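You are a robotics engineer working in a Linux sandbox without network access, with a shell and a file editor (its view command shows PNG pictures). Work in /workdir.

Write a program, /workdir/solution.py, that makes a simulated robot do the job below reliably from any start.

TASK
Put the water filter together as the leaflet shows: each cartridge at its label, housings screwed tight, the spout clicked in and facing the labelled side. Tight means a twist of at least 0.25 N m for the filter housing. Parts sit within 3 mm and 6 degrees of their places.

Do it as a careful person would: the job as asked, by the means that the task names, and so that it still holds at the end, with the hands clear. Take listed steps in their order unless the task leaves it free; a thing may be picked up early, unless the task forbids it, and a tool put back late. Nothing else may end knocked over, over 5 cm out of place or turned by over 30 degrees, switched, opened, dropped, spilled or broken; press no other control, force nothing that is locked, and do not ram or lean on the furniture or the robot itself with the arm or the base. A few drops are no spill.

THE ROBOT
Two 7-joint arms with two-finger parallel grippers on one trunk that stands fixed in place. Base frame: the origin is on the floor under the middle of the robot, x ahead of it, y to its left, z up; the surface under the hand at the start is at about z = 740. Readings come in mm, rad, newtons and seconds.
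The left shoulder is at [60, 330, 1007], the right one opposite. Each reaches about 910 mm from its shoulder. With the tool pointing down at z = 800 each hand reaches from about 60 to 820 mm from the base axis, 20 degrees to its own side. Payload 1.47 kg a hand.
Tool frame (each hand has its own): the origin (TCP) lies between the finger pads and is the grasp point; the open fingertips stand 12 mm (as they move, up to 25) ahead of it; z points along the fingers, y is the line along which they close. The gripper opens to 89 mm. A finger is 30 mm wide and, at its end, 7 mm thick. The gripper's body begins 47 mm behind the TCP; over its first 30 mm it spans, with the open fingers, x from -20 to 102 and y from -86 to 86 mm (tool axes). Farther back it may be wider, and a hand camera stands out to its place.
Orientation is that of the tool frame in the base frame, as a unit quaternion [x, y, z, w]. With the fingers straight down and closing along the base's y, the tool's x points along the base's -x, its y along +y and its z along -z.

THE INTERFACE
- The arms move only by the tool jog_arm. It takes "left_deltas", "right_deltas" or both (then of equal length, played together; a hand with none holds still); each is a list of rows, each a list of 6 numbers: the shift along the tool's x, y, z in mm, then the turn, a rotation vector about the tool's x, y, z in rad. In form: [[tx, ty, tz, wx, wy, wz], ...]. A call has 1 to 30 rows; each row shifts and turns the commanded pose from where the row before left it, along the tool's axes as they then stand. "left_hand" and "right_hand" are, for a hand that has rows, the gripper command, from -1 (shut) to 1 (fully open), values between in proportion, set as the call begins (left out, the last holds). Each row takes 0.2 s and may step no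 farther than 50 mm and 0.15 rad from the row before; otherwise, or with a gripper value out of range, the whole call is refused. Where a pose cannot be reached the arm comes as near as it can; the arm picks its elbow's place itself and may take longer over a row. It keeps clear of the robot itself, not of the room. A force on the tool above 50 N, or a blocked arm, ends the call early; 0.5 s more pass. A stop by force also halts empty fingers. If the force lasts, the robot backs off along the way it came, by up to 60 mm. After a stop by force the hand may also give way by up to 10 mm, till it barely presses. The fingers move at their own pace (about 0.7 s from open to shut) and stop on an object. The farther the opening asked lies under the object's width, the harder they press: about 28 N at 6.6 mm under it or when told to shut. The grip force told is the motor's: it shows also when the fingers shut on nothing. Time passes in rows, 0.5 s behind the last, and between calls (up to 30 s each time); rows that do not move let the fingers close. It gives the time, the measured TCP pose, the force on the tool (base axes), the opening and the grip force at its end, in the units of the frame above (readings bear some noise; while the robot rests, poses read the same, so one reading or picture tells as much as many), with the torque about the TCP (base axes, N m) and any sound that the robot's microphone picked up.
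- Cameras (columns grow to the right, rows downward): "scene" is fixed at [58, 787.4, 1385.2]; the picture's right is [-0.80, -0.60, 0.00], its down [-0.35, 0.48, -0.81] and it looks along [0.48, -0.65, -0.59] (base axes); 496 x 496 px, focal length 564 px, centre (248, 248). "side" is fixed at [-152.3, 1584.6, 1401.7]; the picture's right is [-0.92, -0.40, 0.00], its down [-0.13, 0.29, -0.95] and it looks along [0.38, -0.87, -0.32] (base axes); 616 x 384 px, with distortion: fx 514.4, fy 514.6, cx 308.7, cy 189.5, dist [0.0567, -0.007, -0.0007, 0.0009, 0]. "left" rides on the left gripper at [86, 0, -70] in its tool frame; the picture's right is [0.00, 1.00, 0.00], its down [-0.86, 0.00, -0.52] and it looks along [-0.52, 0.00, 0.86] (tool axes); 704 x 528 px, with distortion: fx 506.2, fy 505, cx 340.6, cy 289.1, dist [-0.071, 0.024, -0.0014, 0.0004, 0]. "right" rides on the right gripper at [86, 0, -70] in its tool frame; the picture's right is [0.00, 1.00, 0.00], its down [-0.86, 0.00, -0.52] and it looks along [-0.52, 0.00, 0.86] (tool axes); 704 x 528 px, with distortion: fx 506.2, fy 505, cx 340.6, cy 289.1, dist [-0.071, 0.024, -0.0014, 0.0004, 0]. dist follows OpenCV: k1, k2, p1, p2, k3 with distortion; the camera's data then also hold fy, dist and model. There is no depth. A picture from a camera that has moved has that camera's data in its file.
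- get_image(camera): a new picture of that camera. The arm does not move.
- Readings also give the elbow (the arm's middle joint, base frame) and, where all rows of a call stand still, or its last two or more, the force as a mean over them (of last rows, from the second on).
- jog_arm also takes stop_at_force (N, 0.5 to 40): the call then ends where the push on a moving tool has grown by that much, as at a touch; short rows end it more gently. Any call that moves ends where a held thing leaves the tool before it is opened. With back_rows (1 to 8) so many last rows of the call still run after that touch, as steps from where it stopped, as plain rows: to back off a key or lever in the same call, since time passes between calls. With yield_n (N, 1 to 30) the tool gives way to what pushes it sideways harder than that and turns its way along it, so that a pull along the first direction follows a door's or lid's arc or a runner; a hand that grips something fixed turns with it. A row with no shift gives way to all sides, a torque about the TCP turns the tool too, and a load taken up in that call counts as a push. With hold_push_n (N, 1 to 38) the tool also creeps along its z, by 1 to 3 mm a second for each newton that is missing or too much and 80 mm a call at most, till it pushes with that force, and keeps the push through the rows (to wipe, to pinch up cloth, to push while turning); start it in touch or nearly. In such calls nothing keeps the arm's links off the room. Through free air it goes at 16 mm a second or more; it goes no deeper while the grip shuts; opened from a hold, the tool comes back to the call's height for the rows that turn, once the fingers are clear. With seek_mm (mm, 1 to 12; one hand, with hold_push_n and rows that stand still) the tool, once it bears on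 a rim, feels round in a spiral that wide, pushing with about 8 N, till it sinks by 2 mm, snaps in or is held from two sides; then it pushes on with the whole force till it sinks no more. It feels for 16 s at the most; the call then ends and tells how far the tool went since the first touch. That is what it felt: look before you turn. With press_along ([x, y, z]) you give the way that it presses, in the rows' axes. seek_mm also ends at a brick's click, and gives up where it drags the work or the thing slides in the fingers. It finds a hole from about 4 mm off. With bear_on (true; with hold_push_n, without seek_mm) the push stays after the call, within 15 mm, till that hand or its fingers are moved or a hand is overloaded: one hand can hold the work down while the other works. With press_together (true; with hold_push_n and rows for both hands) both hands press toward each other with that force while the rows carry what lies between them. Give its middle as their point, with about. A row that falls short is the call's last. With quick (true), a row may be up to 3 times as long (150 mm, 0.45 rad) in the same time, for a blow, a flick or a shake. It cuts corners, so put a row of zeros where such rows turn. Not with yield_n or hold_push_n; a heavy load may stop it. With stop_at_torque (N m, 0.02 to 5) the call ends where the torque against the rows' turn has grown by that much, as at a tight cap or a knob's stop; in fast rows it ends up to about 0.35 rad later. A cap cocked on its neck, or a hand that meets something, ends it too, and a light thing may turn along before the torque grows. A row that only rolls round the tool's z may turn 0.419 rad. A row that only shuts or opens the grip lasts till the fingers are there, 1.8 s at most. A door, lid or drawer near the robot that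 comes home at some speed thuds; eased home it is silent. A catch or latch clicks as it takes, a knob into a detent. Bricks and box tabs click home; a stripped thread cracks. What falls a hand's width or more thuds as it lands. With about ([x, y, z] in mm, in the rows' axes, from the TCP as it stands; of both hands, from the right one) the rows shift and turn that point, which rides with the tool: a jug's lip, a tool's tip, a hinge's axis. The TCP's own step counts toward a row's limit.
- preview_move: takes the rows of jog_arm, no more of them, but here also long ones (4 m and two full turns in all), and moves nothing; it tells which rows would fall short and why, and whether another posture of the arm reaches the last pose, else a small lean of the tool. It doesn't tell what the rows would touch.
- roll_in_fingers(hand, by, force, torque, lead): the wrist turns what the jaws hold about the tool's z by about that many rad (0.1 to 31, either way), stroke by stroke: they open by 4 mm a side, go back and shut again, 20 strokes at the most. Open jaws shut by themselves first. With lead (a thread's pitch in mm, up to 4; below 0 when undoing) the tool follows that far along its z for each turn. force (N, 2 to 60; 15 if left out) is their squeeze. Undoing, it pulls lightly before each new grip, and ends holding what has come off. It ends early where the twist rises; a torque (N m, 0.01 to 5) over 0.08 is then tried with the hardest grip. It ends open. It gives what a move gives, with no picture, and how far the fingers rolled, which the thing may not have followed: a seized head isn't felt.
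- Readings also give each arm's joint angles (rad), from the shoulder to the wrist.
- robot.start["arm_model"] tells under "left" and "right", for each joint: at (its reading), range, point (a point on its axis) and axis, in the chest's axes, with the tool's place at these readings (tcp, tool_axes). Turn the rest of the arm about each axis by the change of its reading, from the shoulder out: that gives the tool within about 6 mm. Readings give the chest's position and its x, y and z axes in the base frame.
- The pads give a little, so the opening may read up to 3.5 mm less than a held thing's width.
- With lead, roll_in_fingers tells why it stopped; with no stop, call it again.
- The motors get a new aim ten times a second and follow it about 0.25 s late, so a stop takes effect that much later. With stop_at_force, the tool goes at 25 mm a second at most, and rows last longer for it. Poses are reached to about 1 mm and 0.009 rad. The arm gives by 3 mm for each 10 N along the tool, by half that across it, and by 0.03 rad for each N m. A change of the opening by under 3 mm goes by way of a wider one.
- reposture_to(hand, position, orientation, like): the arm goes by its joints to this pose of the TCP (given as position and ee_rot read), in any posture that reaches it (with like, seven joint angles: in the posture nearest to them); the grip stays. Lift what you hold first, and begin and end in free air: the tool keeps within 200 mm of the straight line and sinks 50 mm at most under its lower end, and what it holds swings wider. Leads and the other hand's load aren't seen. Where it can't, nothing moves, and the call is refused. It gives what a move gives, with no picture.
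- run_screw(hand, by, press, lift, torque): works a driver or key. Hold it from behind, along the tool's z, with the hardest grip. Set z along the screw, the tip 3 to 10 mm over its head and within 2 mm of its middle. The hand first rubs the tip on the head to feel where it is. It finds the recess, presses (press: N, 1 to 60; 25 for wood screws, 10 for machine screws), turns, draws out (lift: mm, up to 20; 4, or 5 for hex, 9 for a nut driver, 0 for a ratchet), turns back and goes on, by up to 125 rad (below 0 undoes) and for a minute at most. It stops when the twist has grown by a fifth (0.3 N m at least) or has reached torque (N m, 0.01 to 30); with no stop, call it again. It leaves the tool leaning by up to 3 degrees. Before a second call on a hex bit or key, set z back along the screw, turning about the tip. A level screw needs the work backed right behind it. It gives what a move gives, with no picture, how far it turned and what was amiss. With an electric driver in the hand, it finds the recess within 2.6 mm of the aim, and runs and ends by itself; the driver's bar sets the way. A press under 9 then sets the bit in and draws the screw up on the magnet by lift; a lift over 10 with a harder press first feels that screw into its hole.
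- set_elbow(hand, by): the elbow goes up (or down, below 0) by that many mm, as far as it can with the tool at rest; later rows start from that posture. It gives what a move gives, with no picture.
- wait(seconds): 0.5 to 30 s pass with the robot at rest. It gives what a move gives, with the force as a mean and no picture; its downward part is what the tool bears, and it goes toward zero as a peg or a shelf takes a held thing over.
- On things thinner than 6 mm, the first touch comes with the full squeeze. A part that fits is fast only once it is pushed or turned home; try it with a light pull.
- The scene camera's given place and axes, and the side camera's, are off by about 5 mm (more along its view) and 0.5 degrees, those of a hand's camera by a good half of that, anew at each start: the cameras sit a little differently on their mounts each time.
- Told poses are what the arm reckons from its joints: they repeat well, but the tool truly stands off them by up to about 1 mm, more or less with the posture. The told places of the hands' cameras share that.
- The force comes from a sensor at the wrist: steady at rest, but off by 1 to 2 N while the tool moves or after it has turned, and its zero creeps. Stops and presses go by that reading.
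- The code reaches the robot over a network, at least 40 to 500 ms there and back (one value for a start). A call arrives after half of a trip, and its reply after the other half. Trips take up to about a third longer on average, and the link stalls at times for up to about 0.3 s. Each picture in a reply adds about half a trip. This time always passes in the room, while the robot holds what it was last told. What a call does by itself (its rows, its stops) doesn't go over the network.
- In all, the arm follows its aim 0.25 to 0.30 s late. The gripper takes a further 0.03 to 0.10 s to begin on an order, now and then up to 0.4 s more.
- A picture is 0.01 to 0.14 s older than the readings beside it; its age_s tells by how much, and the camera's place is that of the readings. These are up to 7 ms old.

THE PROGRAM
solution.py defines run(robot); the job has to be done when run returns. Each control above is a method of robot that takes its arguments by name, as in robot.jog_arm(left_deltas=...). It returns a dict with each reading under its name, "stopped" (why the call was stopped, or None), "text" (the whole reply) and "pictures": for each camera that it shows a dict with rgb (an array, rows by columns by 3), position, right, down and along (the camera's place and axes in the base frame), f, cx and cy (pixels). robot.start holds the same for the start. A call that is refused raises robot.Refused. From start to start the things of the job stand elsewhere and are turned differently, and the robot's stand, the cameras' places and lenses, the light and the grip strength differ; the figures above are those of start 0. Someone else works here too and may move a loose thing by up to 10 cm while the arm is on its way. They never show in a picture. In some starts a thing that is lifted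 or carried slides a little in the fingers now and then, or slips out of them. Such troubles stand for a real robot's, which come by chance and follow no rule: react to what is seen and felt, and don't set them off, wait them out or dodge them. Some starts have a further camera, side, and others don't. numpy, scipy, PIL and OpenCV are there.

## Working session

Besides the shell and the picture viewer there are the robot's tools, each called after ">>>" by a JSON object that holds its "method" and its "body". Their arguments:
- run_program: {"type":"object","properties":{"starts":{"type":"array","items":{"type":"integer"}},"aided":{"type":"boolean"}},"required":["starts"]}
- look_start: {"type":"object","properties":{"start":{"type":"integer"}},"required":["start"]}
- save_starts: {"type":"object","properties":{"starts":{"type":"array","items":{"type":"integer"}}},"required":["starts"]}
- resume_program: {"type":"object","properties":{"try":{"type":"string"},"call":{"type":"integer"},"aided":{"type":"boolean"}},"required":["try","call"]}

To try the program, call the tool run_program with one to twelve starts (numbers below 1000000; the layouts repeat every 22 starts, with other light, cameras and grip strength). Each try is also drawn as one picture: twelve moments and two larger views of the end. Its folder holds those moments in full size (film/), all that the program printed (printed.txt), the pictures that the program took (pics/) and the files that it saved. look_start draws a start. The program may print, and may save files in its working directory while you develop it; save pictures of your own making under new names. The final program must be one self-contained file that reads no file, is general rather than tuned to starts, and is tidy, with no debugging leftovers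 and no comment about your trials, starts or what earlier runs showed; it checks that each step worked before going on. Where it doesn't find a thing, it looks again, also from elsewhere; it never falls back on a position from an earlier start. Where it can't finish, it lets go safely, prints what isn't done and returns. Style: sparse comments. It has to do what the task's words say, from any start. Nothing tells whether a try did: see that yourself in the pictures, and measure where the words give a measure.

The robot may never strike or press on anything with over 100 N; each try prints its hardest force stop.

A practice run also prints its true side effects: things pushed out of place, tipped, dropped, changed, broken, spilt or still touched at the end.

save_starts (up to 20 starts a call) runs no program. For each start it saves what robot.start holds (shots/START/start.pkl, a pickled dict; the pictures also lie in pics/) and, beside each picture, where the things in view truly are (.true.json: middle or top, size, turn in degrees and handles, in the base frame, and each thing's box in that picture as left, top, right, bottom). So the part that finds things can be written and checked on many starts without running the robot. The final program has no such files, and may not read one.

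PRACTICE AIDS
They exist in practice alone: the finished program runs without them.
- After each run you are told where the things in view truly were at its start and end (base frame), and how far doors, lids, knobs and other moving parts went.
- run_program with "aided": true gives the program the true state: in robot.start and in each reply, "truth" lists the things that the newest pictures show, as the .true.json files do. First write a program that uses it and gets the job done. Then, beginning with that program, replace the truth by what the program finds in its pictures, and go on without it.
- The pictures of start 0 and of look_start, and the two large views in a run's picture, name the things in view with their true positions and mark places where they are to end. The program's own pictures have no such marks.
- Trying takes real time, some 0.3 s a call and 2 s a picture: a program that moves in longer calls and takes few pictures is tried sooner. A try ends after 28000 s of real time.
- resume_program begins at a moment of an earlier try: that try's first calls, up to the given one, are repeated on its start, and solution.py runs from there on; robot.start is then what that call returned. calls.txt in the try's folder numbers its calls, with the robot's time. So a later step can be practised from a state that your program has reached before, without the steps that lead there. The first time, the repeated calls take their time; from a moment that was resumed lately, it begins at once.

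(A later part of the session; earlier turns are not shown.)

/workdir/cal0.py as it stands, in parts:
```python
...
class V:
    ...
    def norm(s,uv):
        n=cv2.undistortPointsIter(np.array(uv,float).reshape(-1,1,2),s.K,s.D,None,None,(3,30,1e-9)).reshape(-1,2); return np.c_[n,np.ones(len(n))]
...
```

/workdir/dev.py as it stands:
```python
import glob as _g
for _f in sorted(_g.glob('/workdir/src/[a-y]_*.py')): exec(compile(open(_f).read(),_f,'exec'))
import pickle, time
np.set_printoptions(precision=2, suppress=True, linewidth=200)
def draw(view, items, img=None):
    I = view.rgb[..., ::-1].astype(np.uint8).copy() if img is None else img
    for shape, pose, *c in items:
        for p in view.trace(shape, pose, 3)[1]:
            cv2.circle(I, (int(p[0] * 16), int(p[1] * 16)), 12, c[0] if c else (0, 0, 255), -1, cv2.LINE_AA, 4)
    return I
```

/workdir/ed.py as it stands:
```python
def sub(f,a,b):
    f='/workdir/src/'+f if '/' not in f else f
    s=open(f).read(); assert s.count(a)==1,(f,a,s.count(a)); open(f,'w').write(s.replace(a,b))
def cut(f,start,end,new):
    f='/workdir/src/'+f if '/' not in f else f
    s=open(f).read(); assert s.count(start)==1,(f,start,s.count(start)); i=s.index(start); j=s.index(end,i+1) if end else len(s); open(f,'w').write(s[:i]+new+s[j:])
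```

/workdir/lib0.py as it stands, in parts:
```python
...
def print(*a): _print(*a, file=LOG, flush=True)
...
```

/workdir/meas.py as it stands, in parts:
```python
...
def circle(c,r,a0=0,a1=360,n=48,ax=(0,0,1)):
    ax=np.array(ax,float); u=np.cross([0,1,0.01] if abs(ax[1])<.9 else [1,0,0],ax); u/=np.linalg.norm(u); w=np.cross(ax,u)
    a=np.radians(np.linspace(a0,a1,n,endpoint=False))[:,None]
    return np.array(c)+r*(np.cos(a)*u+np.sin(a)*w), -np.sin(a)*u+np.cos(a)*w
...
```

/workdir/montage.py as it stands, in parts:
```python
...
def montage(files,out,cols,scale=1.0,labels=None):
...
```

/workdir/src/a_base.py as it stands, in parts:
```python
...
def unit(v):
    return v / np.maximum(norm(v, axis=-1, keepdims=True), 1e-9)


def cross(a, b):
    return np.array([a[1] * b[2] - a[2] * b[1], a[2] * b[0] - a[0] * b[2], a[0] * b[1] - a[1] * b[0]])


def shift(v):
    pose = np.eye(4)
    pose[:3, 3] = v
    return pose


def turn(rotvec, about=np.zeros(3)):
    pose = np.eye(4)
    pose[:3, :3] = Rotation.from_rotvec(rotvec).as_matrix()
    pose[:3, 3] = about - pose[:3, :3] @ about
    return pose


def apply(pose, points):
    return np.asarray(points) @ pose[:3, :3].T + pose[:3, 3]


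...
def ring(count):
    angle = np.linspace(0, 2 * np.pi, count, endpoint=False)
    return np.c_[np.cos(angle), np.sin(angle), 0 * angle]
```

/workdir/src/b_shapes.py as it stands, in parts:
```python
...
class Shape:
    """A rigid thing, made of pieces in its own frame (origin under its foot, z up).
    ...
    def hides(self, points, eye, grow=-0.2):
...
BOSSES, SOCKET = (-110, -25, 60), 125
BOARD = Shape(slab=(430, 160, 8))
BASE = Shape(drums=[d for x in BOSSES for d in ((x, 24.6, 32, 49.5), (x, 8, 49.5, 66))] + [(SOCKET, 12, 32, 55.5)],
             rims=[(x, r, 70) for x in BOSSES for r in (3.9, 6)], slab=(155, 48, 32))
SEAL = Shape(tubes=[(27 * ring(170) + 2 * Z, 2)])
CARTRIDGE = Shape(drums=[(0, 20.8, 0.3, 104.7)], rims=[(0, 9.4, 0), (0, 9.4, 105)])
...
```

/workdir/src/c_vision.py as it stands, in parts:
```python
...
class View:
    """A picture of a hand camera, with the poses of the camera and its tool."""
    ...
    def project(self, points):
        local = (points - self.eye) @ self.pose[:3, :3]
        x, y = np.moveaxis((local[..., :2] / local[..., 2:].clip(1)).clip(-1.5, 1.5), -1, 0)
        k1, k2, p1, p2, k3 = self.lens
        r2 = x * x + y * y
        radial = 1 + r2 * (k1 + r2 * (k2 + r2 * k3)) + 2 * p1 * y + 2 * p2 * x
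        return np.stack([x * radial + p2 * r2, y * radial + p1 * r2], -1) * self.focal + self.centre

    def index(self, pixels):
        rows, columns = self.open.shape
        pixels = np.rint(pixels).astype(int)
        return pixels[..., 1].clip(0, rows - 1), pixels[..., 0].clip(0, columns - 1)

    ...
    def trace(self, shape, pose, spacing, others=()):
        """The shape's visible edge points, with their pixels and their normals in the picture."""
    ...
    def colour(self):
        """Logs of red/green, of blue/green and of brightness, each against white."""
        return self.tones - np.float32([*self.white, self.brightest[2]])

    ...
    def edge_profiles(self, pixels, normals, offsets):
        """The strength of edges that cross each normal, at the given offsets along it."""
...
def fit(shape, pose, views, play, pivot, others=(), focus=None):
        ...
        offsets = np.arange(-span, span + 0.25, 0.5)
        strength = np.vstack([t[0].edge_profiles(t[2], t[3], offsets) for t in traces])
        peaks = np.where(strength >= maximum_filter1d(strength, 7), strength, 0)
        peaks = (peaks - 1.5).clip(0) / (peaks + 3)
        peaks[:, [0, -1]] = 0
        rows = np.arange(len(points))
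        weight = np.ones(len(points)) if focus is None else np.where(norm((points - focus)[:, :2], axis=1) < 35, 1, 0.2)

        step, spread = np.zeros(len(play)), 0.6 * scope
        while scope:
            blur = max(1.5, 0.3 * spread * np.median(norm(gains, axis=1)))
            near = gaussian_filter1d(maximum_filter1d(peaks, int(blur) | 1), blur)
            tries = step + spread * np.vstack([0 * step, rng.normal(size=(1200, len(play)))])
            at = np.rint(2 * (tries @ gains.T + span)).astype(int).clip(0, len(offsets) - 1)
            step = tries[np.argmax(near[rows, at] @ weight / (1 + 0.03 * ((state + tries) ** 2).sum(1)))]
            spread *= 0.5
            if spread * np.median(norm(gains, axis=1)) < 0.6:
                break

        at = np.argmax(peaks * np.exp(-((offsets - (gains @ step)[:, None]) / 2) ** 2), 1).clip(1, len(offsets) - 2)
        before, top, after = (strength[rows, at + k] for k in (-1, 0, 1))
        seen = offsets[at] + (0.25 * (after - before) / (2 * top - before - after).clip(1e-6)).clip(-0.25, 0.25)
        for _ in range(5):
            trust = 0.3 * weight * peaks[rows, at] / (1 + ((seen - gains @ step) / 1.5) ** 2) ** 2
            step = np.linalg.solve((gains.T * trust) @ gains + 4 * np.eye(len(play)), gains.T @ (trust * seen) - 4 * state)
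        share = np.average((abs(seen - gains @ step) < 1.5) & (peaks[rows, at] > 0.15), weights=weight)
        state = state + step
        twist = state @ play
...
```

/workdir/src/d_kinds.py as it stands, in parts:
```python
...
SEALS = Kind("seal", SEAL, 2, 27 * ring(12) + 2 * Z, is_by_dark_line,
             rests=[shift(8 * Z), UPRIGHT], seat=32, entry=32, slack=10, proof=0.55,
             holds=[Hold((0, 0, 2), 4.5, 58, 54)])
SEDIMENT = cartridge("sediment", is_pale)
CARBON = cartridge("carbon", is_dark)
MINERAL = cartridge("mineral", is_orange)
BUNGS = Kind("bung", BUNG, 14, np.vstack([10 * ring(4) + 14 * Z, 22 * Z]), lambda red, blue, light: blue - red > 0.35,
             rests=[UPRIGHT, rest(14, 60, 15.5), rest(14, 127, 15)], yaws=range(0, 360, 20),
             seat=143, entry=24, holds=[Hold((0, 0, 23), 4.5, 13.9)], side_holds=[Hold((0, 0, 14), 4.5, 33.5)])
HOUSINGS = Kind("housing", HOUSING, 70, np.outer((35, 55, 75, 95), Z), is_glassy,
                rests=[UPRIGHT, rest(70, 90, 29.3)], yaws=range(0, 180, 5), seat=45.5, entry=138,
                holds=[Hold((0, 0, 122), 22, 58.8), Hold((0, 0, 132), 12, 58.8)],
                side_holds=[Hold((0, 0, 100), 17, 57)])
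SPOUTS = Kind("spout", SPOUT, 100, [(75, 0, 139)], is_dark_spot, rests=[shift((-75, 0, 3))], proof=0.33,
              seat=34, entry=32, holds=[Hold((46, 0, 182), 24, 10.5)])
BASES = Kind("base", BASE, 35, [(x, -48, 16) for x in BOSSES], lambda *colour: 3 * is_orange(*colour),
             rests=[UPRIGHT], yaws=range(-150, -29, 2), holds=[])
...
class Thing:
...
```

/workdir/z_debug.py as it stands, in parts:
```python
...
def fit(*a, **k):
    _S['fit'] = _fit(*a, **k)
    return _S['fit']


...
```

```bash
cd /workdir; cut -c1-220 runs/011_start7/log.txt | head -20; cut -c1-220 runs/011_start20/log.txt | head -90
```

```text
[0 0s] survey 
[0 0s]  look_for_base 
[3 4s]   find base 1/1 9s [593.5 -35.8 784.5] err [ 0.5 -0.8  1.5] tilt 0 yaw -90.0;
[5 17s]  . reposture_to r [384.6, -257.3, 1063.1] op 88.8 F [-0.2, 0.1, 0.7] M [-3. -4.  1.]   
[6 19s]  . reposture_to r [384.6, -256.8, 1063.1] op 88.8 F [-0.3, 0.0, 0.4] M [ 0. -5.  1.]  room 57 
[7 20s]  . reposture_to r [385.0, -256.8, 1063.0] op 88.8 F [-0.3, -0.1, 0.9] M [ 0. -5.  1.]  room 67 
[8 22s]  . reposture_to r [384.8, -256.8, 1062.9] op 88.8 F [-0.5, 0.3, 0.7] M [-4. -7.  1.]  room 63 
[9 23s]  . reposture_to r [384.8, -256.9, 1062.8] op 88.8 F [-0.3, 0.1, 1.0] M [-1. -4.  1.]  room 59 
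[11 28s]  SETBACK the right arm did not get where it was sent (out of reach) ['survey:1209', 'look_around:1192', 'cruise:807', 'move:802']
[11 28s] free_hands 
[12 29s]  . jog_arm l [374.0, 115.5, 1074.4] op 88.8 F [0.0, 0.0, 0.2] M [ 0. -1.  0.]   
[14 33s]  . jog_arm r [374.1, -304.4, 1069.5] op 88.8 F [-2.2, 2.1, 2.4] M [-33. -35.   1.]   
[15 35s] survey 
[16 37s]  SETBACK the right arm did not get where it was sent (out of reach) ['survey:1209', 'look_around:1192', 'cruise:807', 'move:802']
[16 37s] free_hands 
[17 38s]  . jog_arm l [373.6, 115.7, 1090.3] op 88.8 F [0.0, -0.1, 0.2] M [ 2. -2. -1.]   
[19 42s]  . jog_arm r [373.9, -305.4, 1090.1] op 88.8 F [-2.2, 2.0, 2.3] M [-32. -33.   0.]   
[20 45s] survey 
[21 46s]  SETBACK the right arm did not get where it was sent (out of reach) ['survey:1209', 'look_around:1192', 'cruise:807', 'move:802']
[21 46s] free_hands 
[0 0s] survey 
[0 0s]  look_for_base 
[3 2s]   find base 1/1 7s [589.4 114.4 781.4] err [-3.6 -0.6 -1.6] tilt 0 yaw -90.0;
[5 14s]  . reposture_to r [439.3, -145.7, 1062.9] op 88.7 F [0.0, 0.9, 0.1] M [-13.   2.  -1.]   
[6 15s]  . reposture_to r [439.1, -146.0, 1062.6] op 88.7 F [0.0, 0.9, 0.1] M [-13.   1.  -1.]   
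[7 16s]  . reposture_to r [439.0, -145.8, 1062.4] op 88.7 F [0.5, 0.5, 0.2] M [-8.  8.  0.]   
[29 46s]  fit#0 survey base ok 0.73 moved [ 3.4  1.4 -0.5] tilt 0.0 yaw -90.1 no truth
[29 46s]  fit#1 seated seal out of sight
[29 46s]  find bung 3/3 3s [571.  440.3 761.6] err [-0.   1.3 -0.4] tilt 0; [626.9 649.8 753.8] err [-0.1  0.8 -0.2] tilt 0; [552.5 527.8 761.4] err [-0.5  0.8 -0.6] tilt 0;
[29 46s]  find housing 3/3 3s [ 641.5 -114.8  818.1] err [-1.5  0.2  0.1] tilt 0; [461.8 -81.2 818.8] err [-1.2  0.8  0.8] tilt 0; [ 619.9 -212.4  817.1] err [-1.1  0.6 -0.9] tilt 0;
[29 46s]  find mineral cartridge 1/1 0s [397.1 322.4 792.7] err [0.1 0.4 0.7] tilt 0;
[29 46s]  find carbon cartridge 1/1 1s [442.7 605.8 791.2] err [-0.3  1.8 -0.8] tilt 0;
[29 46s]  find seal 3/3 1s [717.5 215.6 757.3] err [-0.5  0.6 -0.7] tilt 0; [715.8 113.5 757.9] err [-2.2 -1.5 -0.1] tilt 0; [715.6  13.8 758.3] err [-2.4 -1.2  0.3] tilt 0;
[29 46s]  find sediment cartridge 1/1 3s [363.7 414.4 792.4] err [-0.3  0.4  0.4] tilt 0;
[29 46s]  find spout 1/1 19s [ 721.5 -231.8  850.8] err [-1.2 -0.1 -1.7] tilt 2 yaw -160.0;
[29 46s] cpu survey 41
[29 46s] perform seal at place 1
[29 46s]  pick seal left cost 1.0 take [716.3 215.6 774. ] 180/-4 give [591.8 226.1 806.6] 165/-4
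[33 84s]   fit#3 pick seal ok 0.96 moved [ 0.8 -0.6  0.2] tilt 0.0  err [ 0.2  0.1 -0.5] tilt 0
[36 87s]   fit#4 pick seal ok 0.99 moved [ 0.2 -0.   0.4] tilt 0.0  err [ 0.4  0.  -0.1] tilt 0
[39 92s]   . jog_arm l [717.3, 215.5, 775.8] op 58.0 F [0.1, 0.0, 0.0] M [2. 3. 0.]   
[39 92s]  insert seal at place 1
[42 96s]   fit#5 sight_load seal ok 0.95 moved [-0.8  0.1  0.1] tilt 0.2  err [ 0.6 -0.8 -0.2] tilt 1
[42 96s]   fit#6 sight_base base ok 0.65 moved [-0.4 -0.8  0.3] tilt 0.0 yaw -89.9 err [-0.4  0.  -1.8] tilt 0 yaw -90.0
[45 100s]   fit#7 sight_load seal ok 0.94 moved [-0.1  0.  -0.1] tilt 0.3  err [ 1.1 -0.4 -0.2] tilt 1
[45 100s]   fit#8 sight_base base ok 0.64 moved [0.3 0.3 0.3] tilt 0.0 yaw -89.9 err [-0.   0.3 -1.5] tilt 0 yaw -90.0
[47 105s]   . jog_arm l [592.8, 225.0, 803.9] op 58.0 F [-0.1, 0.1, 0.2] M [-1.  1.  0.] stopped in row 15 (left hand): the force on the tool changed  
[47 105s]  release 
[48 106s]   . jog_arm l [592.9, 225.0, 803.8] op 72.4 F [-0.2, -0.2, 0.1] M [ 2. -3.  0.]   
[49 107s]  confirm seal at place 1
[50 107s]   fit#9 sight_base base ok 0.64 moved [0.  0.2 0.3] tilt 0.0 yaw -89.9 err [ 0.   0.5 -1.2] tilt 0 yaw -90.0
[50 107s]   fit#10 seated seal out of sight
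[53 114s]   fit#11 sight_base base ok 0.69 moved [ 0.2 -0.3  0.4] tilt 0.0 yaw -90.0 err [ 0.1  0.2 -0.8] tilt 0 yaw -90.0
[53 114s]   fit#12 seated seal out of sight
[56 120s]   fit#13 sight_base base ok 0.73 moved [ 0.4 -0.3  0.1] tilt 0.0 yaw -90.1 err [ 0.4 -0.1 -0.7] tilt 0 yaw -90.0
[56 120s]   fit#14 seated seal out of sight
[56 120s]   SETBACK the seal at place 1 is not seen in place ['confirm:1249']
[56 120s] free_hands 
[57 122s]  . jog_arm l [647.9, 225.4, 900.7] op 88.7 F [-0.1, 0.1, -0.1] M [-1. -1.  1.]   
[59 128s]  . jog_arm r [340.5, -290.7, 1090.5] op 88.7 F [-0.1, -1.4, -0.5] M [25. -1. -3.]   
[60 130s] survey 
[82 167s]  fit#15 survey base ok 0.68 moved [-0.5  1.1 -2.2] tilt 0.0 yaw -90.0 err [-0.1  1.  -2.9] tilt 0 yaw -90.0
[82 167s]  fit#16 seated seal ok 0.77 moved [-0.5 -0.2  2.2] tilt 0.0  err [-0.5  0.8 -1.8] tilt 0
[82 167s]  find bung 3/3 2s [570.3 439.8 761.7] err [-0.7  0.8 -0.3] tilt 0; [552.5 527.6 761.9] err [-0.5  0.6 -0.1] tilt 0; [626.7 649.2 753.5] err [-0.3  0.2 -0.5] tilt 0;
[82 167s]  find housing 3/3 32s [ 643.2 -113.3  817.7] err [ 0.2  1.7 -0.3] tilt 0; [461.8 -82.  817.4] err [-1.2 -0.  -0.6] tilt 0; [ 621.  -211.5  817.4] err [ 0.   1.5 -0.6] tilt 0;
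[82 167s]  find mineral cartridge 1/1 0s [396.7 321.9 792.4] err [-0.3 -0.1  0.4] tilt 0;
[82 167s]  find carbon cartridge 1/1 1s [442.8 604.4 791.8] err [-0.2  0.4 -0.2] tilt 0;
[82 167s]  find seal 2/2 0s [715.2 115.4 758.1] err [-2.8  0.4  0.1] tilt 0; [715.1  16.3 758.5] err [-2.9  1.3  0.5] tilt 0;
[82 167s]  find sediment cartridge 1/1 2s [363.9 413.6 792.4] err [-0.1 -0.4  0.4] tilt 0;
[82 167s]  find spout 1/1 16s [ 723.  -231.7  851. ] err [-0.  -0.2 -0.3] tilt 2 yaw -160.0;
[82 167s] cpu survey 56
[82 167s] perform seal at place 1
[82 167s] perform seal at place 2
[82 167s]  pick seal left cost 1.1 take [714.  115.4 774.8] 180/-4 give [591.9 141.6 805.7] 150/-4
[86 205s]   fit#18 pick seal ok 0.98 moved [ 3.3 -0.2  0.1] tilt 0.0  err [0.5 0.2 0.2] tilt 0
[89 208s]   fit#19 pick seal ok 0.99 moved [ 0.1  0.3 -0.5] tilt 0.0  err [ 0.6  0.4 -0.3] tilt 0
[92 212s]   . jog_arm l [717.0, 115.5, 775.4] op 58.0 F [-0.1, 0.1, 0.2] M [-1.  0.  0.]   
[92 212s]  insert seal at place 2
[95 216s]   fit#20 sight_load seal ok 0.73 moved [ 0.3 -0.2  2.3] tilt 0.4  err [ 1.3 -0.9  0.8] tilt 3
[95 216s]   fit#21 sight_base base ok 0.54 moved [-0.3 -0.2  0.6] tilt 0.0 yaw -89.9 err [-0.4  0.8 -2.4] tilt 0 yaw -90.0
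[98 220s]   fit#22 sight_load seal ok 0.68 moved [ 0.2 -0.1  0.2] tilt 0.4  err [ 1.2 -1.   1.2] tilt 3
[98 220s]   fit#23 sight_base base ok 0.58 moved [0.1 0.2 0.5] tilt 0.0 yaw -89.9 err [-0.3  0.9 -1.9] tilt 0 yaw -90.0
[100 224s]   . jog_arm l [590.7, 141.3, 809.6] op 58.0 F [1.7, -2.0, 0.2] M [-6. -6. -1.] stopped in row 11 (left hand): the force on the tool changed  
[101 224s]   fit#24 sight_load seal out of sight
[101 224s]   fit#25 sight_load seal out of sight
[101 224s]   fit#26 sight_base base ok 0.60 moved [ 0.3 -0.3  0.2] tilt 0.0 yaw -89.9 err [-0.   0.6 -1.7] tilt 0 yaw -90.0
[103 226s]   fit#27 sight_load seal NO 0.38 moved [ 0.2  0.2 -7.8] tilt 0.9  err [ 1.6 -0.3 -7.3] tilt 17 yaw -120.0
[103 226s]   fit#28 sight_load seal ok 0.99 moved [-0.1  0.2 -0.7] tilt 16.3 yaw -209.8 err [ 0.8  0.  -0.2] tilt 17 yaw -120.0
[103 226s]   fit#29 sight_base base ok 0.58 moved [-0.2  0.   0.1] tilt 0.0 yaw -89.9 err [-0.3  0.6 -1.6] tilt 0 yaw -90.0
[105 231s]   . jog_arm l [595.6, 138.4, 807.1] op 58.0 F [3.4, -2.3, -0.8] M [-6.  1.  3.] stopped in row 10 (left hand): the force on the tool changed  
[106 231s]   fit#30 sight_load seal out of sight
[106 231s]   fit#31 sight_load seal out of sight
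[106 231s]   fit#32 sight_base base ok 0.47 moved [-0.4  0.2  0.4] tilt 0.0 yaw -89.9 err [-0.6  0.8 -1.2] tilt 0 yaw -90.0
[108 233s]   fit#33 sight_load seal ok 0.89 moved [-0.  -0.   0.7] tilt 4.7  err [ 0.3  0.4 -0.9] tilt 5
[108 233s]   fit#34 sight_base base ok 0.53 moved [ 0.3 -0.1  0. ] tilt 0.0 yaw -90.0 err [-0.4  0.7 -1.1] tilt 0 yaw -90.0
[111 238s]   . jog_arm l [597.6, 137.5, 806.5] op 58.0 F [-0.3, -1.0, 0.8] M [13. -6.  1.] stopped in row 9 (left hand): the force on the tool changed   
[112 238s]   fit#35 sight_load seal out of sight
[112 238s]   fit#36 sight_load seal out of sight
[112 238s]   fit#37 sight_base base ok 0.55 moved [-2.2  1.2  0.3] tilt 0.0 yaw -89.9 err [-2.6  2.  -0.9] tilt 0 yaw -90.0
[114 240s]   fit#38 sight_load seal ok 0.59 moved [ 0.6 -0.6 -4.4] tilt 3.0  err [ 1.1 -0.3 -5. ] tilt 26 yaw -121.0
[114 240s]   fit#39 sight_base base ok 0.48 moved [-0.2  0.1 -0.3] tilt 0.0 yaw -89.9 err [-2.8  2.  -1.2] tilt 0 yaw -90.0
[118 245s]   . jog_arm l [589.8, 142.6, 810.0] op 58.0 F [-0.8, -0.5, -0.4] M [ 1. -5. -2.] stopped in row 7 (left hand): the force on the tool changed   
[119 245s]   fit#40 sight_load seal out of sight
[119 245s]   fit#41 sight_load seal out of sight
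[119 245s]   fit#42 sight_base base ok 0.56 moved [ 2.3 -1.1 -0.2] tilt 0.0 yaw -89.9 err [-0.5  0.9 -1.4] tilt 0 yaw -90.0
[121 247s]   fit#43 sight_load seal NO 0.29 moved [ 0.7 -0.4 -6.2] tilt 0.8  err [-3.9  2.4 -9.4] tilt 15 yaw -123.0
[121 247s]   fit#44 sight_load seal NO 0.49 moved [ 1.  -0.   0.5] tilt 10.5 yaw -210.3 err [-3.9  2.9 -2.7] tilt 15 yaw -123.0
[121 247s]   fit#45 sight_base base ok 0.51 moved [ 0.2 -0.   0.1] tilt 0.0 yaw -90.0 err [-0.3  0.9 -1.3] tilt 0 yaw -90.0
[125 253s]   . jog_arm l [593.4, 139.9, 809.4] op 57.6 F [-0.4, 0.4, 0.0] M [-5. -6.  0.] stopped in row 9 (left hand): the force on the tool changed   
[125 253s]  release 
```

```bash
cd /workdir; cat > rec.py <<'E'
import dev,cv2,montage
from dev import *
KINDS={k.name:k for k in (SEALS,SEDIMENT,CARBON,MINERAL,BUNGS,HOUSINGS,SPOUTS,BASES)}
def recs(d): return pickle.load(open(f'runs/{d}/recs.pkl','rb'))
def mkview(d,r):
    p=dict(r['pic']); p['rgb']=cv2.imread(f"runs/{d}/pics/{p['n']+1:03d}_{p['cam']}.png")[...,::-1]
    return View(p,r['pose'],r['tool'],r['opening'],r['white'])
def load(d,i,R=None):
    r=dict((R or recs(d))[i]); r['views']=[mkview(d,v) for v in r['views']]; r['shape']=Shape(*r['shape'])
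    r['others']=[Thing(Shape(*s),p) for s,p in r['others']]; r['thing']=Thing(r['shape'],r['before'],KINDS[r['kind']]); return r
def refit(r,play=None,pose=None):
    t=r['thing']; return dev.fit(t.shape,t.pose if pose is None else pose,r['views'],r['play'] if play is None else play,t.middle if r['focus'] is None else r['focus'],r['others'],r['focus'])
def crop(v,I,r,size=260):
    c=v.project(r['focus'] if r['focus'] is not None else apply(r['after'],r['thing'].kind.middle*Z)).astype(int)
    x,y=np.clip(c[0]-size//2,0,704-size),np.clip(c[1]-size//2,0,528-size); return I[y:y+size,x:x+size]
def show(items,cols=3,scale=0.7,size=None,over=True):
    ims=[]
    for d,i in items:
        r=load(d,i); v=r['views'][-1]; I=draw(v,[(r['shape'],r['after'])] if over else [])
        ims.append(crop(v,I,r,size) if size else I)
    montage.montage(ims,'tmp/m.png',cols,scale,[str(i) for _,i in items])
if __name__=='__main__':
    import sys; show([(sys.argv[1],int(i)) for i in sys.argv[2:]])
E
./py rec.py 011_start20 7 10 20 22 24 28; sed -n 90,135p runs/011_start20/log.txt | cut -c1-170
```

```text
[125 253s]  release 
[126 254s]   . jog_arm l [593.7, 139.9, 809.7] op 72.0 F [0.0, 0.1, 0.2] M [-2.  0.  1.]   
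[127 256s]  confirm seal at place 2
[128 256s]   fit#46 sight_base base ok 0.55 moved [-1.8  0.8 -0.3] tilt 0.0 yaw -90.0 err [-2.2  1.7 -1.6] tilt 0 yaw -90.0
[128 256s]   fit#47 seated seal out of sight
[131 263s]   fit#48 sight_base base ok 0.69 moved [ 3.1 -1.   0.3] tilt 0.0 yaw -90.1 err [ 0.9  0.7 -1.3] tilt 0 yaw -90.0
[131 263s]   fit#49 seated seal out of sight
[134 270s]   fit#50 sight_base base ok 0.68 moved [-1.2 -0.6  0.2] tilt 0.0 yaw -90.0 err [-0.3  0.1 -1.1] tilt 0 yaw -90.0
[134 270s]   fit#51 seated seal out of sight
[134 270s]   SETBACK the seal at place 2 is not seen in place ['confirm:1249']
[134 270s] free_hands 
[135 272s]  . jog_arm l [648.1, 139.8, 901.2] op 88.7 F [-0.1, 0.0, 0.3] M [ 0.  0. -1.]   
[137 278s]  . jog_arm r [340.0, -290.4, 1089.9] op 88.7 F [-0.2, -1.4, -0.5] M [27. -3. -5.]   
[138 281s] survey 
[150 304s]  . reposture_to l [448.0, 214.9, 1091.4] op 88.7 F [0.2, 0.0, 0.0] M [ 1.  3. -1.]   
[151 306s]  . reposture_to l [448.0, 214.7, 1091.1] op 88.7 F [-0.3, 0.2, -0.3] M [-2. -4. -2.]   
[162 327s]  fit#52 survey base ok 0.67 moved [-0.2  0.7  0.4] tilt 0.0 yaw -90.3 err [-0.5  0.8 -0.6] tilt 0 yaw -90.0
[162 327s]  fit#53 seated seal out of sight
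[162 327s]  find bung 3/3 2s [571.2 439.3 762. ] err [ 0.2  0.3 -0. ] tilt 0; [553.2 527.  762.1] err [0.2 0.  0.1] tilt 0; [627.  647.9 754. ] err [ 0.  -1.1 -0. ] tilt 
[162 327s]  find housing 2/3 35s [463.3 -80.8 817.1] err [ 0.3  1.2 -0.9] tilt 0; [ 643.6 -114.8  817.7] err [ 0.6  0.2 -0.3] tilt 0;
[162 327s]  find mineral cartridge 1/1 0s [397.5 321.8 792.6] err [ 0.5 -0.2  0.6] tilt 0;
[162 327s]  find carbon cartridge 1/1 1s [443.6 603.6 792.4] err [ 0.6 -0.4  0.4] tilt 0;
[162 327s]  find seal 1/2 1s [716.9  15.4 756.9] err [-1.1  0.4 -1.1] tilt 0;
[162 327s]  find sediment cartridge 1/1 2s [364.4 413.4 792.6] err [ 0.4 -0.6  0.6] tilt 0;
[162 327s]  find spout 1/1 16s [ 717.  -231.6  850.9] err [-2.9  0.7 -1. ] tilt 2 yaw -160.0;
[163 359s]  . reposture_to r [450.8, 14.8, 1090.7] op 88.7 F [-0.4, -3.5, -0.9] M [ 57. -14.  10.]   
[185 391s]  fit#55 survey base ok 0.69 moved [ 0.1  0.  -0.8] tilt 0.0 yaw -90.1 no truth
[185 391s]  fit#56 seated seal ok 0.62 moved [ 1.4 -0.3  3.7] tilt 0.0  err [-0.9  1.5 -9.6] tilt 24 yaw -122.0
[185 391s]  find bung 3/3 3s [570.8 439.8 762.1] err [-0.2  0.8  0.1] tilt 0; [552.8 527.2 761.9] err [-0.2  0.2 -0.1] tilt 0; [626.8 648.8 754. ] err [-0.2 -0.2  0. ] ti
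[185 391s]  find housing 3/3 5s [462.7 -81.  817.4] err [-0.3  1.  -0.6] tilt 0; [ 642.1 -114.6  817.2] err [-0.9  0.4 -0.8] tilt 0; [ 620.4 -212.6  816.7] err [-0.6  0.4
[185 391s]  find mineral cartridge 1/1 1s [397.3 322.1 792.7] err [0.3 0.1 0.7] tilt 0;
[185 391s]  find carbon cartridge 1/1 2s [443.3 604.1 792.6] err [0.3 0.1 0.6] tilt 0;
[185 391s]  find seal 1/2 1s [716.1  14.6 757.7] err [-1.9 -0.4 -0.3] tilt 0;
[185 391s]  find sediment cartridge 1/1 3s [364.1 413.9 793. ] err [ 0.1 -0.1  1. ] tilt 0;
[185 391s]  find spout 1/1 27s [ 717.9 -232.   850.6] err [-2.4  0.2 -1.7] tilt 2 yaw -160.0;
[185 391s] cpu survey 104
[185 391s] perform seal at place 2
[185 391s]  pick seal left cost 1.9 take [713.1  16.4 774. ] 150/-12 give [591.  143.8 807. ] 120/-12
[186 423s]   . reposture_to r [400.4, -135.3, 1089.5] op 88.7 F [-0.3, -2.4, -0.6] M [ 44. -10.  -1.]   
[190 430s]   fit#58 pick seal ok 0.88 moved [1.9 0.6 0.2] tilt 0.0  err [ 0.   0.2 -0.1] tilt 0
[193 436s]   fit#59 pick seal ok 0.94 moved [ 0.1  0.2 -0.4] tilt 0.0  err [ 0.1  0.4 -0.5] tilt 0
[196 440s]   . jog_arm l [714.7, 16.5, 774.2] op 57.2 F [-0.1, 0.1, -0.1] M [-2. -2.  0.]   
[196 440s]  insert seal at place 2
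[199 446s]   fit#60 sight_load seal ok 0.86 moved [-0.1 -0.3  0.3] tilt 0.8  err [ 0.3 -0.7 -0.5] tilt 2
[199 446s]   fit#61 sight_base base ok 0.66 moved [ 0.6 -0.2 -0. ] tilt 0.0 yaw -90.0 err [ 0.3  0.6 -1.4] tilt 0 yaw -90.0
[202 450s]   fit#62 sight_load seal ok 0.93 moved [ 0.  -0.1  0.2] tilt 0.2  err [ 0.6 -0.1  0.1] tilt 1[ WARN:0@0.230] global loadsave.cpp:275 findDecoder imread_('runs/011_start20/pics/046_left.png'): can't open/read file: check file path/integrity
Traceback (most recent call last):
  File "/workdir/rec.py", line 23, in <module>
    import sys; show([(sys.argv[1],int(i)) for i in sys.argv[2:]])
                ~~~~^^^^^^^^^^^^^^^^^^^^^^^^^^^^^^^^^^^^^^^^^^^^^^
  File "/workdir/rec.py", line 19, in show
    r=load(d,i); v=r['views'][-1]; I=draw(v,[(r['shape'],r['after'])] if over else [])
  File "/workdir/rec.py", line 9, in load
    r=dict((R or recs(d))[i]); r['views']=[mkview(d,v) for v in r['views']]; r['shape']=Shape(*r['shape'])
                                           ~~~~~~^^^^^
  File "/workdir/rec.py", line 6, in mkview
    p=dict(r['pic']); p['rgb']=cv2.imread(f"runs/{d}/pics/{p['n']+1:03d}_{p['cam']}.png")[...,::-1]
                               ~~~~~~~~~~~~~~~~~~~~~~~~~~~~~~~~~~~~~~~~~~~~~~~~~~~~~~~~~~^^^^^^^^^^
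TypeError: 'NoneType' object is not subscriptable
```

View /workdir/tmp/m.png

```text
The path /workdir/tmp/m.png does not exist. Please provide a valid path.
```

```bash
cd /workdir; ls runs/011_start20/pics/*.png | xargs -n1 basename | tr '\n' ' ' | cut -c1-900; echo; grep get_image runs/011_start20/calls.txt | cut -d' ' -f1 | tr '\n' ' '; ls runs/011_start20/pics/*.png | wc -l;  grep -c get_image runs/011_start20/calls.txt; ls -la runs/011_start20
```

```text
000_left.png 000_right.png 000_scene.png 000_side.png 001_left.png 002_right.png 012_left.png 014_left.png 017_left.png 019_left.png 021_left.png 025_right.png 027_right.png 030_right.png 032_right.png 035_right.png 041_left.png 044_left.png 052_left.png 055_left.png 062_left.png 066_left.png 070_left.png 079_left.png 081_left.png 083_left.png 086_left.png 088_left.png 092_right.png 094_right.png 096_right.png 099_right.png 101_right.png 106_left.png 109_left.png 116_left.png 119_left.png 123_left.png 125_left.png 128_left.png 130_left.png 135_left.png 137_left.png 142_left.png 144_left.png 152_left.png 155_left.png 159_left.png 167_left.png 169_left.png 172_left.png 174_left.png 176_left.png 182_right.png 184_right.png 186_right.png 188_right.png 191_right.png 196_left.png 198_left.png 200_left.png 202_left.png 204_left.png 208_right.png 210_right.png 212_right.png 214_right.png 216_rig

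1 2 10 12 14 16 18 21 23 25 27 29 33 36 42 45 50 53 56 63 65 67 69 71 74 76 78 80 82 86 89 95 98 101 103 106 108 112 114 119 121 128 131 134 141 143 145 147 149 154 156 158 160 162 166 168 170 172 174 177 179 181 183 185 190 193 199 202 206 208 213 216 219 226 228 230 232 234 237 239 241 243 245 248 250 252 254 256 260 262 264 266 268 97
93
total 1528
drwxr-xr-x  4 agent agent    4096 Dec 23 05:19 .
drwxr-xr-x 21 agent agent    4096 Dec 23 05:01 ..
-rw-r--r--  1 agent agent    5510 Jan  1  1970 calls.txt
drwxr-xr-x  2 agent agent    4096 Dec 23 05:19 film
-rw-r--r--  1 agent agent 1031928 Jan  1  1970 film.png
-rw-r--r--  1 agent agent   16712 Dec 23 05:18 log.txt
drwxr-xr-x  2 agent agent   12288 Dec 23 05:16 pics
-rw-r--r--  1 agent agent     496 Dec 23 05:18 printed.txt
-rw-r--r--  1 agent agent  393403 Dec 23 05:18 recs.pkl
-rw-r--r--  1 agent agent   76315 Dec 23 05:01 solution.py
```

```bash
cd /workdir; python3 - <<'E'
from ed import *
sub('/workdir/rec.py','''cv2.imread(f"runs/{d}/pics/{p['n']+1:03d}_{p['cam']}.png")''','''cv2.imread(picfile(d,p['n']))''')
sub('/workdir/rec.py','def mkview','''def picfile(d,n):
    import glob
    calls=[int(l.split()[0]) for l in open(f'runs/{d}/calls.txt') if 'get_image' in l]
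    files=sorted((f for f in glob.glob(f'runs/{d}/pics/*.png') if '/000_' not in f),key=lambda f:int(f.split('/')[-1].split('_')[0]))
    return files[calls.index(n)]
def mkview''')
E
./py rec.py 011_start20 7 10 20 22 24 28
```

```text
(no output)
```

View /workdir/tmp/m.png

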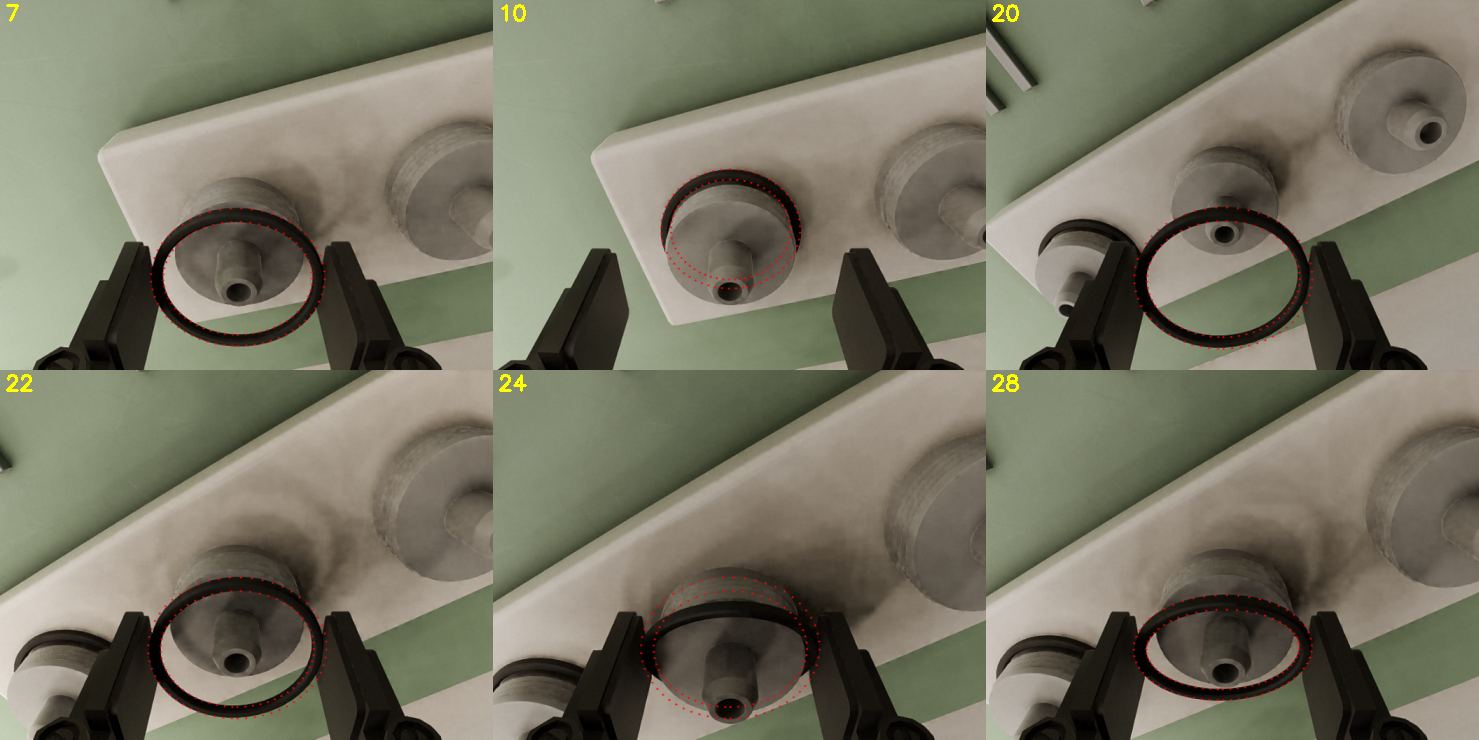

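```bash
cd /workdir; cat > tmp/a.py <<'E'
from rec import *
d='011_start20'
ims=[]
for i in (8,13,23,11):
    r=load(d,i); v=r['views'][0]
    c=v.project(r['focus']+20*Z).astype(int); x,y=c[0]-125,c[1]-125
    I=v.rgb[y:y+250,x:x+250,::-1]; I=((I-30)*1.6).clip(0,255).astype(np.uint8)
    I=cv2.resize(I,None,fx=3,fy=3,interpolation=cv2.INTER_CUBIC)
    for p in v.trace(r['shape'],r['after'],3,r['others'])[1]:
        q=(p-(x,y)+0.5)*3-0.5; cv2.circle(I,(int(q[0]*16),int(q[1]*16)),16,(0,0,255),-1,cv2.LINE_AA,4)
    ims.append(I)
montage.montage(ims[:2],'tmp/m.png',2,1)
E
./py tmp/a.py
```

```text
(no output)
```

View /workdir/tmp/m.png

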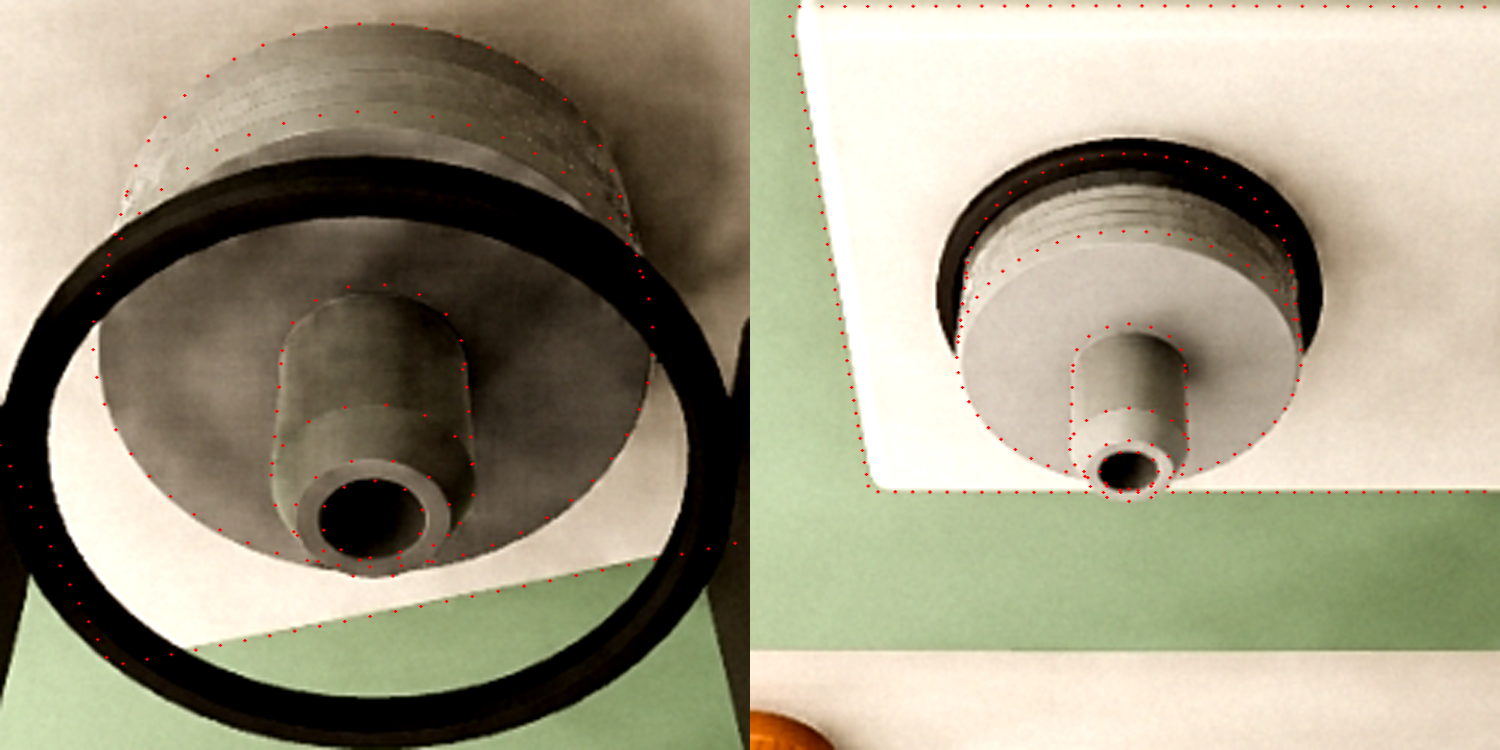

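```bash
cd /workdir; cat > tmp/a.py <<'E'
from rec import *
d='011_start20'; R=recs(d)
views=[]
for i,r in enumerate(R):
    if r.get('who')=='sight_base' and i not in (32,37,42,26): views.append(load(d,i,R)['views'][0])
views+=load(d,0,R)['views']
print(len(views))
P=shift((593,115,748))@turn(-np.pi/2*Z)
G={'bossfoot':[BOSSES,24.6,32],'bosstop':[BOSSES,24.3,50.5],'spfoot':[BOSSES,8,50.5],'sptop':[BOSSES,8,65.5],'tip':[BOSSES,6,69.5],'hole':[BOSSES,3.9,69.5],'sockfoot':[[125],12,32],'socktop':[[125],12,55.5]}
slab=np.array([155,48,31.3])
off=np.zeros((len(views),3)); names=list(G)
for it in range(6):
    A=[];b=[];W=[];cnt={}
    N=2*len(G)+3+3*len(views)
    for k,v in enumerate(views):
        items=[]
        for g,(xs,r,z) in G.items():
            for x in xs:
                sp=ring(int(max(24,4*r))); j=2*names.index(g)
                items.append((g,sp*r+(x,0,z),np.cross(Z,sp),[(j,sp),(j+1,sp*0+Z)]))
        j=2*len(G)
        for s in (1,-1):
            t=np.linspace(-.95,.95,100)[:,None]
            items.append(('long',t*slab[0]*X+s*slab[1]*Y+slab[2]*Z,0*t+X,[(j+1,0*t+s*Y),(j+2,0*t+Z)]))
            t=np.linspace(-.85,.85,30)[:,None]
            items.append(('short',s*slab[0]*X+t*slab[1]*Y+slab[2]*Z,0*t+Y,[(j,0*t+s*X),(j+2,0*t+Z)]))
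        for g,p,tg,ders in items:
            vis=~BASE.hides(p,apply(inv(P),v.eye),-1.2)
            w=apply(P,p)+off[k]; px=v.project(w); vis&=v.open[v.index(px)]>0
            if vis.sum()<5: continue
            n=unit(v.project(w+0.1*tg@P[:3,:3].T)-px)[:,::-1]*(1,-1)
            o=np.arange(-4,4.1,0.25); S=v.edge_profiles(px,n,o)
            dark=v.colour[v.index(px[:,None]+n[:,None]*o[:,None]*1.5)][...,2].min(1)<-1.3
            if g not in('hole','tip'): vis&=~dark
            a=np.argmax(S*np.exp(-(o/5)**2),1); e=o[a]; vis&=S.max(1)>2.5
            J=np.zeros((len(p),N))
            gain=lambda dd:100*((v.project(w+0.01*dd)-px)*n).sum(1)
            for j,dd in ders: J[:,j]=gain(dd@P[:3,:3].T)
            for c in range(3): J[:,2*len(G)+3+3*k+c]=gain(np.eye(3)[c])
            A.append(J[vis]);b.append(e[vis]); cnt[g]=cnt.get(g,0)+np.array([(vis&(abs(e)<1)).sum(),vis.sum()])
    A=np.vstack(A);b=np.concatenate(b); x=np.zeros(N)
    pr=np.r_[np.full(2*len(G)+3,1.0),np.full(3*len(views),30.0)]
    for _ in range(5):
        w=1/(1+((b-A@x)/1.2)**2)**2
        x=np.linalg.solve((A.T*w)@A+np.diag(pr),A.T@(w*b)-pr*np.r_[np.zeros(2*len(G)+3),off.ravel()])
    for i,g in enumerate(names): G[g][1]+=x[2*i]; G[g][2]+=x[2*i+1]
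    slab+=x[2*len(G):2*len(G)+3]; off+=x[2*len(G)+3:].reshape(-1,3)
print({g:(round(G[g][1],2),round(G[g][2],2),*cnt[g]) for g in G},slab,cnt['long'],cnt['short']); print(off.T)
E
./py tmp/a.py | sed 's/np.float64//g;s/np.int64//g'
```

```text
31
{'bossfoot': ((25.04), (32.07), (1684), (2096)), 'bosstop': ((23.94), (49.91), (3238), (3951)), 'spfoot': ((8.04), (49.98), (505), (805)), 'sptop': ((8.04), (64.92), (680), (1148)), 'tip': ((5.85), (68.87), (465), (1149)), 'hole': ((3.95), (68.81), (1062), (1157)), 'sockfoot': ((12.22), (32.36), (131), (270)), 'socktop': ((11.47), (55.66), (155), (254))} [154.58  47.81  29.73] [2562 2953] [503 594]
[[-0.16  0.05  0.08  0.59  0.17  0.03  0.02 -0.11 -0.32 -0.03  0.02 -0.15  0.62 -0.35  0.09  0.09  0.22  0.14  0.22  0.44 -0.36  0.26  0.1  -0.16  0.   -0.87 -0.47 -0.79 -0.18 -0.44 -0.34]
 [ 0.04  0.12  0.38  0.54 -0.17  0.36  0.5   0.37  0.64  0.51  0.57  0.48  0.75 -0.01  0.46  0.76  0.71  0.66  0.81  0.68  0.1   1.12  1.16  0.43  0.    0.82 -0.81 -0.36  0.09  0.23  0.23]
 [-0.1   0.01  0.06  0.39  0.31 -0.14 -0.04 -0.1   0.01  0.29  0.08  0.09  0.16  0.14 -0.01 -0.01 -0.07 -0.11 -0.26  0.34  0.06 -0.12 -0.14 -0.06  0.   -0.52 -0.3   0.17  0.02 -0.01 -0.13]]
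```

```bash
cd /workdir; python3 - <<'E'
from ed import *
cut('b_shapes.py','BASE = Shape','SEAL = Shape','''BASE = Shape(drums=[(x, *drum) for x in BOSSES for drum in ((25, 32, 36), (24, 36, 50), (8, 50, 65))]
             + [(SOCKET, 11.8, 32, 55.7)], rims=[(x, r, 69) for x in BOSSES for r in (4, 5.9)], slab=(154.6, 47.8, 30.5))
''')
E
cat > bench.py <<'E'
from rec import *
import sys
def bench(d,ids,n=6,mag=0.7):
    R=recs(d); rng=np.random.default_rng(1); tot=[]; t0=time.time()
    for i in ids:
        r=load(d,i,R); t=r['thing']; res=[]
        piv=t.middle if r['focus'] is None else r['focus']; at=apply(inv(t.pose),piv)
        for k in range(n):
            tw=(mag*rng.normal(size=len(r['play'])))@r['play']*(k>0)
            p,s=refit(r,pose=shift(tw[:3])@turn(tw[3:],piv)@t.pose); res.append((s,apply(p,at)))
        best=max(res,key=lambda x:x[0]); bad=[round(float(norm(x[1]-best[1])),1) for x in res if norm(x[1]-best[1])>0.7]; tot+=bad
        print(i,r['who'],r['kind'][:4],f'{best[0]:.2f} min {min(x[0] for x in res):.2f}',best[1],bad)
    print('bad',len(tot),'of',n*len(ids),'time/fit',round((time.time()-t0)/n/len(ids),2))
if __name__=='__main__': bench(sys.argv[1],list(map(int,sys.argv[2:])))
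E
./py bench.py 011_start20 4 7 20 22 33 6 8 23 32 37 46
```

```text
4 pick seal 0.99 min 0.99 [718.45 215.02 757.93] []
7 sight_load seal 0.95 min 0.69 [593.22 225.57 812.93] [3.9, 1.1]
20 sight_load seal 0.73 min 0.67 [593.34 141.08 847.75] [3.3, 0.7, 0.8, 1.2]
22 sight_load seal 0.71 min 0.66 [592.22 140.86 812.35] [1.5, 3.9, 1.4, 1.6]
33 sight_load seal 0.89 min 0.45 [592.29 141.36 805.06] [2.3, 1.4]
6 sight_base base 0.66 min 0.60 [592.65 225.01 778.37] []
8 sight_base base 0.65 min 0.60 [592.95 225.25 778.72] []
23 sight_base base 0.61 min 0.54 [592.87 140.73 778.6 ] [0.8, 0.9]
32 sight_base base 0.49 min 0.40 [592.16 140.88 778.7 ] [2.2, 2.2, 1.1]
37 sight_base base 0.56 min 0.53 [590.28 142.03 779.07] []
46 sight_base base 0.56 min 0.51 [590.76 141.75 778.4 ] [1.3, 0.8, 1.3, 1.3]
bad 21 of 66 time/fit 0.07
```

```bash
cd /workdir; python3 - <<'E'
from ed import *
sub('/workdir/rec.py',"r['shape']=Shape(*r['shape'])\n","""r['shape']=Shape(*r['shape'])
    if d.startswith('011') and r['kind']=='base': s=r['shape']; r['shape']=Shape(BASE.drums,(),BASE.rims,s.tubes,BASE.slab)
""")
cut('c_vision.py','        step, spread = np.zeros(len(play)), 0.6 * scope','        at = np.argmax(peaks * np.exp','''        steps, reach = np.zeros((1, len(play))), 0.6 * scope * np.median(norm(gains, axis=1))
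        while reach > 0.6:
            blur = max(1.5, 0.3 * reach)
            near = gaussian_filter1d(maximum_filter1d(peaks, int(blur) | 1), blur)
            spread = np.linalg.cholesky(inv(gains.T @ gains * len(play) / len(gains) / reach**2 + np.eye(len(play))))
            tries = np.vstack([steps, rng.choice(steps, 1500) + rng.normal(size=(1500, len(play))) @ spread.T * 1.5])
            at = np.rint(2 * (tries @ gains.T + span)).astype(int).clip(0, len(offsets) - 1)
            steps = tries[np.argsort(near[rows, at] @ weight / (1 + 0.02 * ((state + tries) ** 2).sum(1)))[-12:]]
            reach *= 0.6
        step = steps[-1]

''')
E
./py bench.py 011_start20 4 7 20 22 33 6 8 23 32 37 46
```

```text
4 pick seal 0.99 min 0.99 [718.45 215.02 757.93] []
7 sight_load seal 0.95 min 0.80 [593.22 225.57 812.93] [1.4, 1.1]
20 sight_load seal 0.74 min 0.67 [593.35 141.08 847.75] [3.3, 1.6, 1.7, 1.1]
22 sight_load seal 0.70 min 0.66 [590.62 141.61 808.88] [3.7, 5.3, 4.4, 5.2, 2.4]
33 sight_load seal 0.89 min 0.66 [592.29 141.36 805.06] [4.1]
6 sight_base base 0.71 min 0.65 [592.53 225.21 779.08] [0.9, 0.8]
8 sight_base base 0.71 min 0.66 [592.88 225.23 779.52] []
23 sight_base base 0.69 min 0.65 [592.74 140.73 779.25] []
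32 sight_base base 0.55 min 0.51 [592.19 140.88 779.49] []
37 sight_base base 0.63 min 0.61 [592.69 140.63 779.9 ] []
46 sight_base base 0.64 min 0.51 [592.58 140.62 779.65] [1.7, 2.4, 1.2]
bad 17 of 66 time/fit 0.1
```

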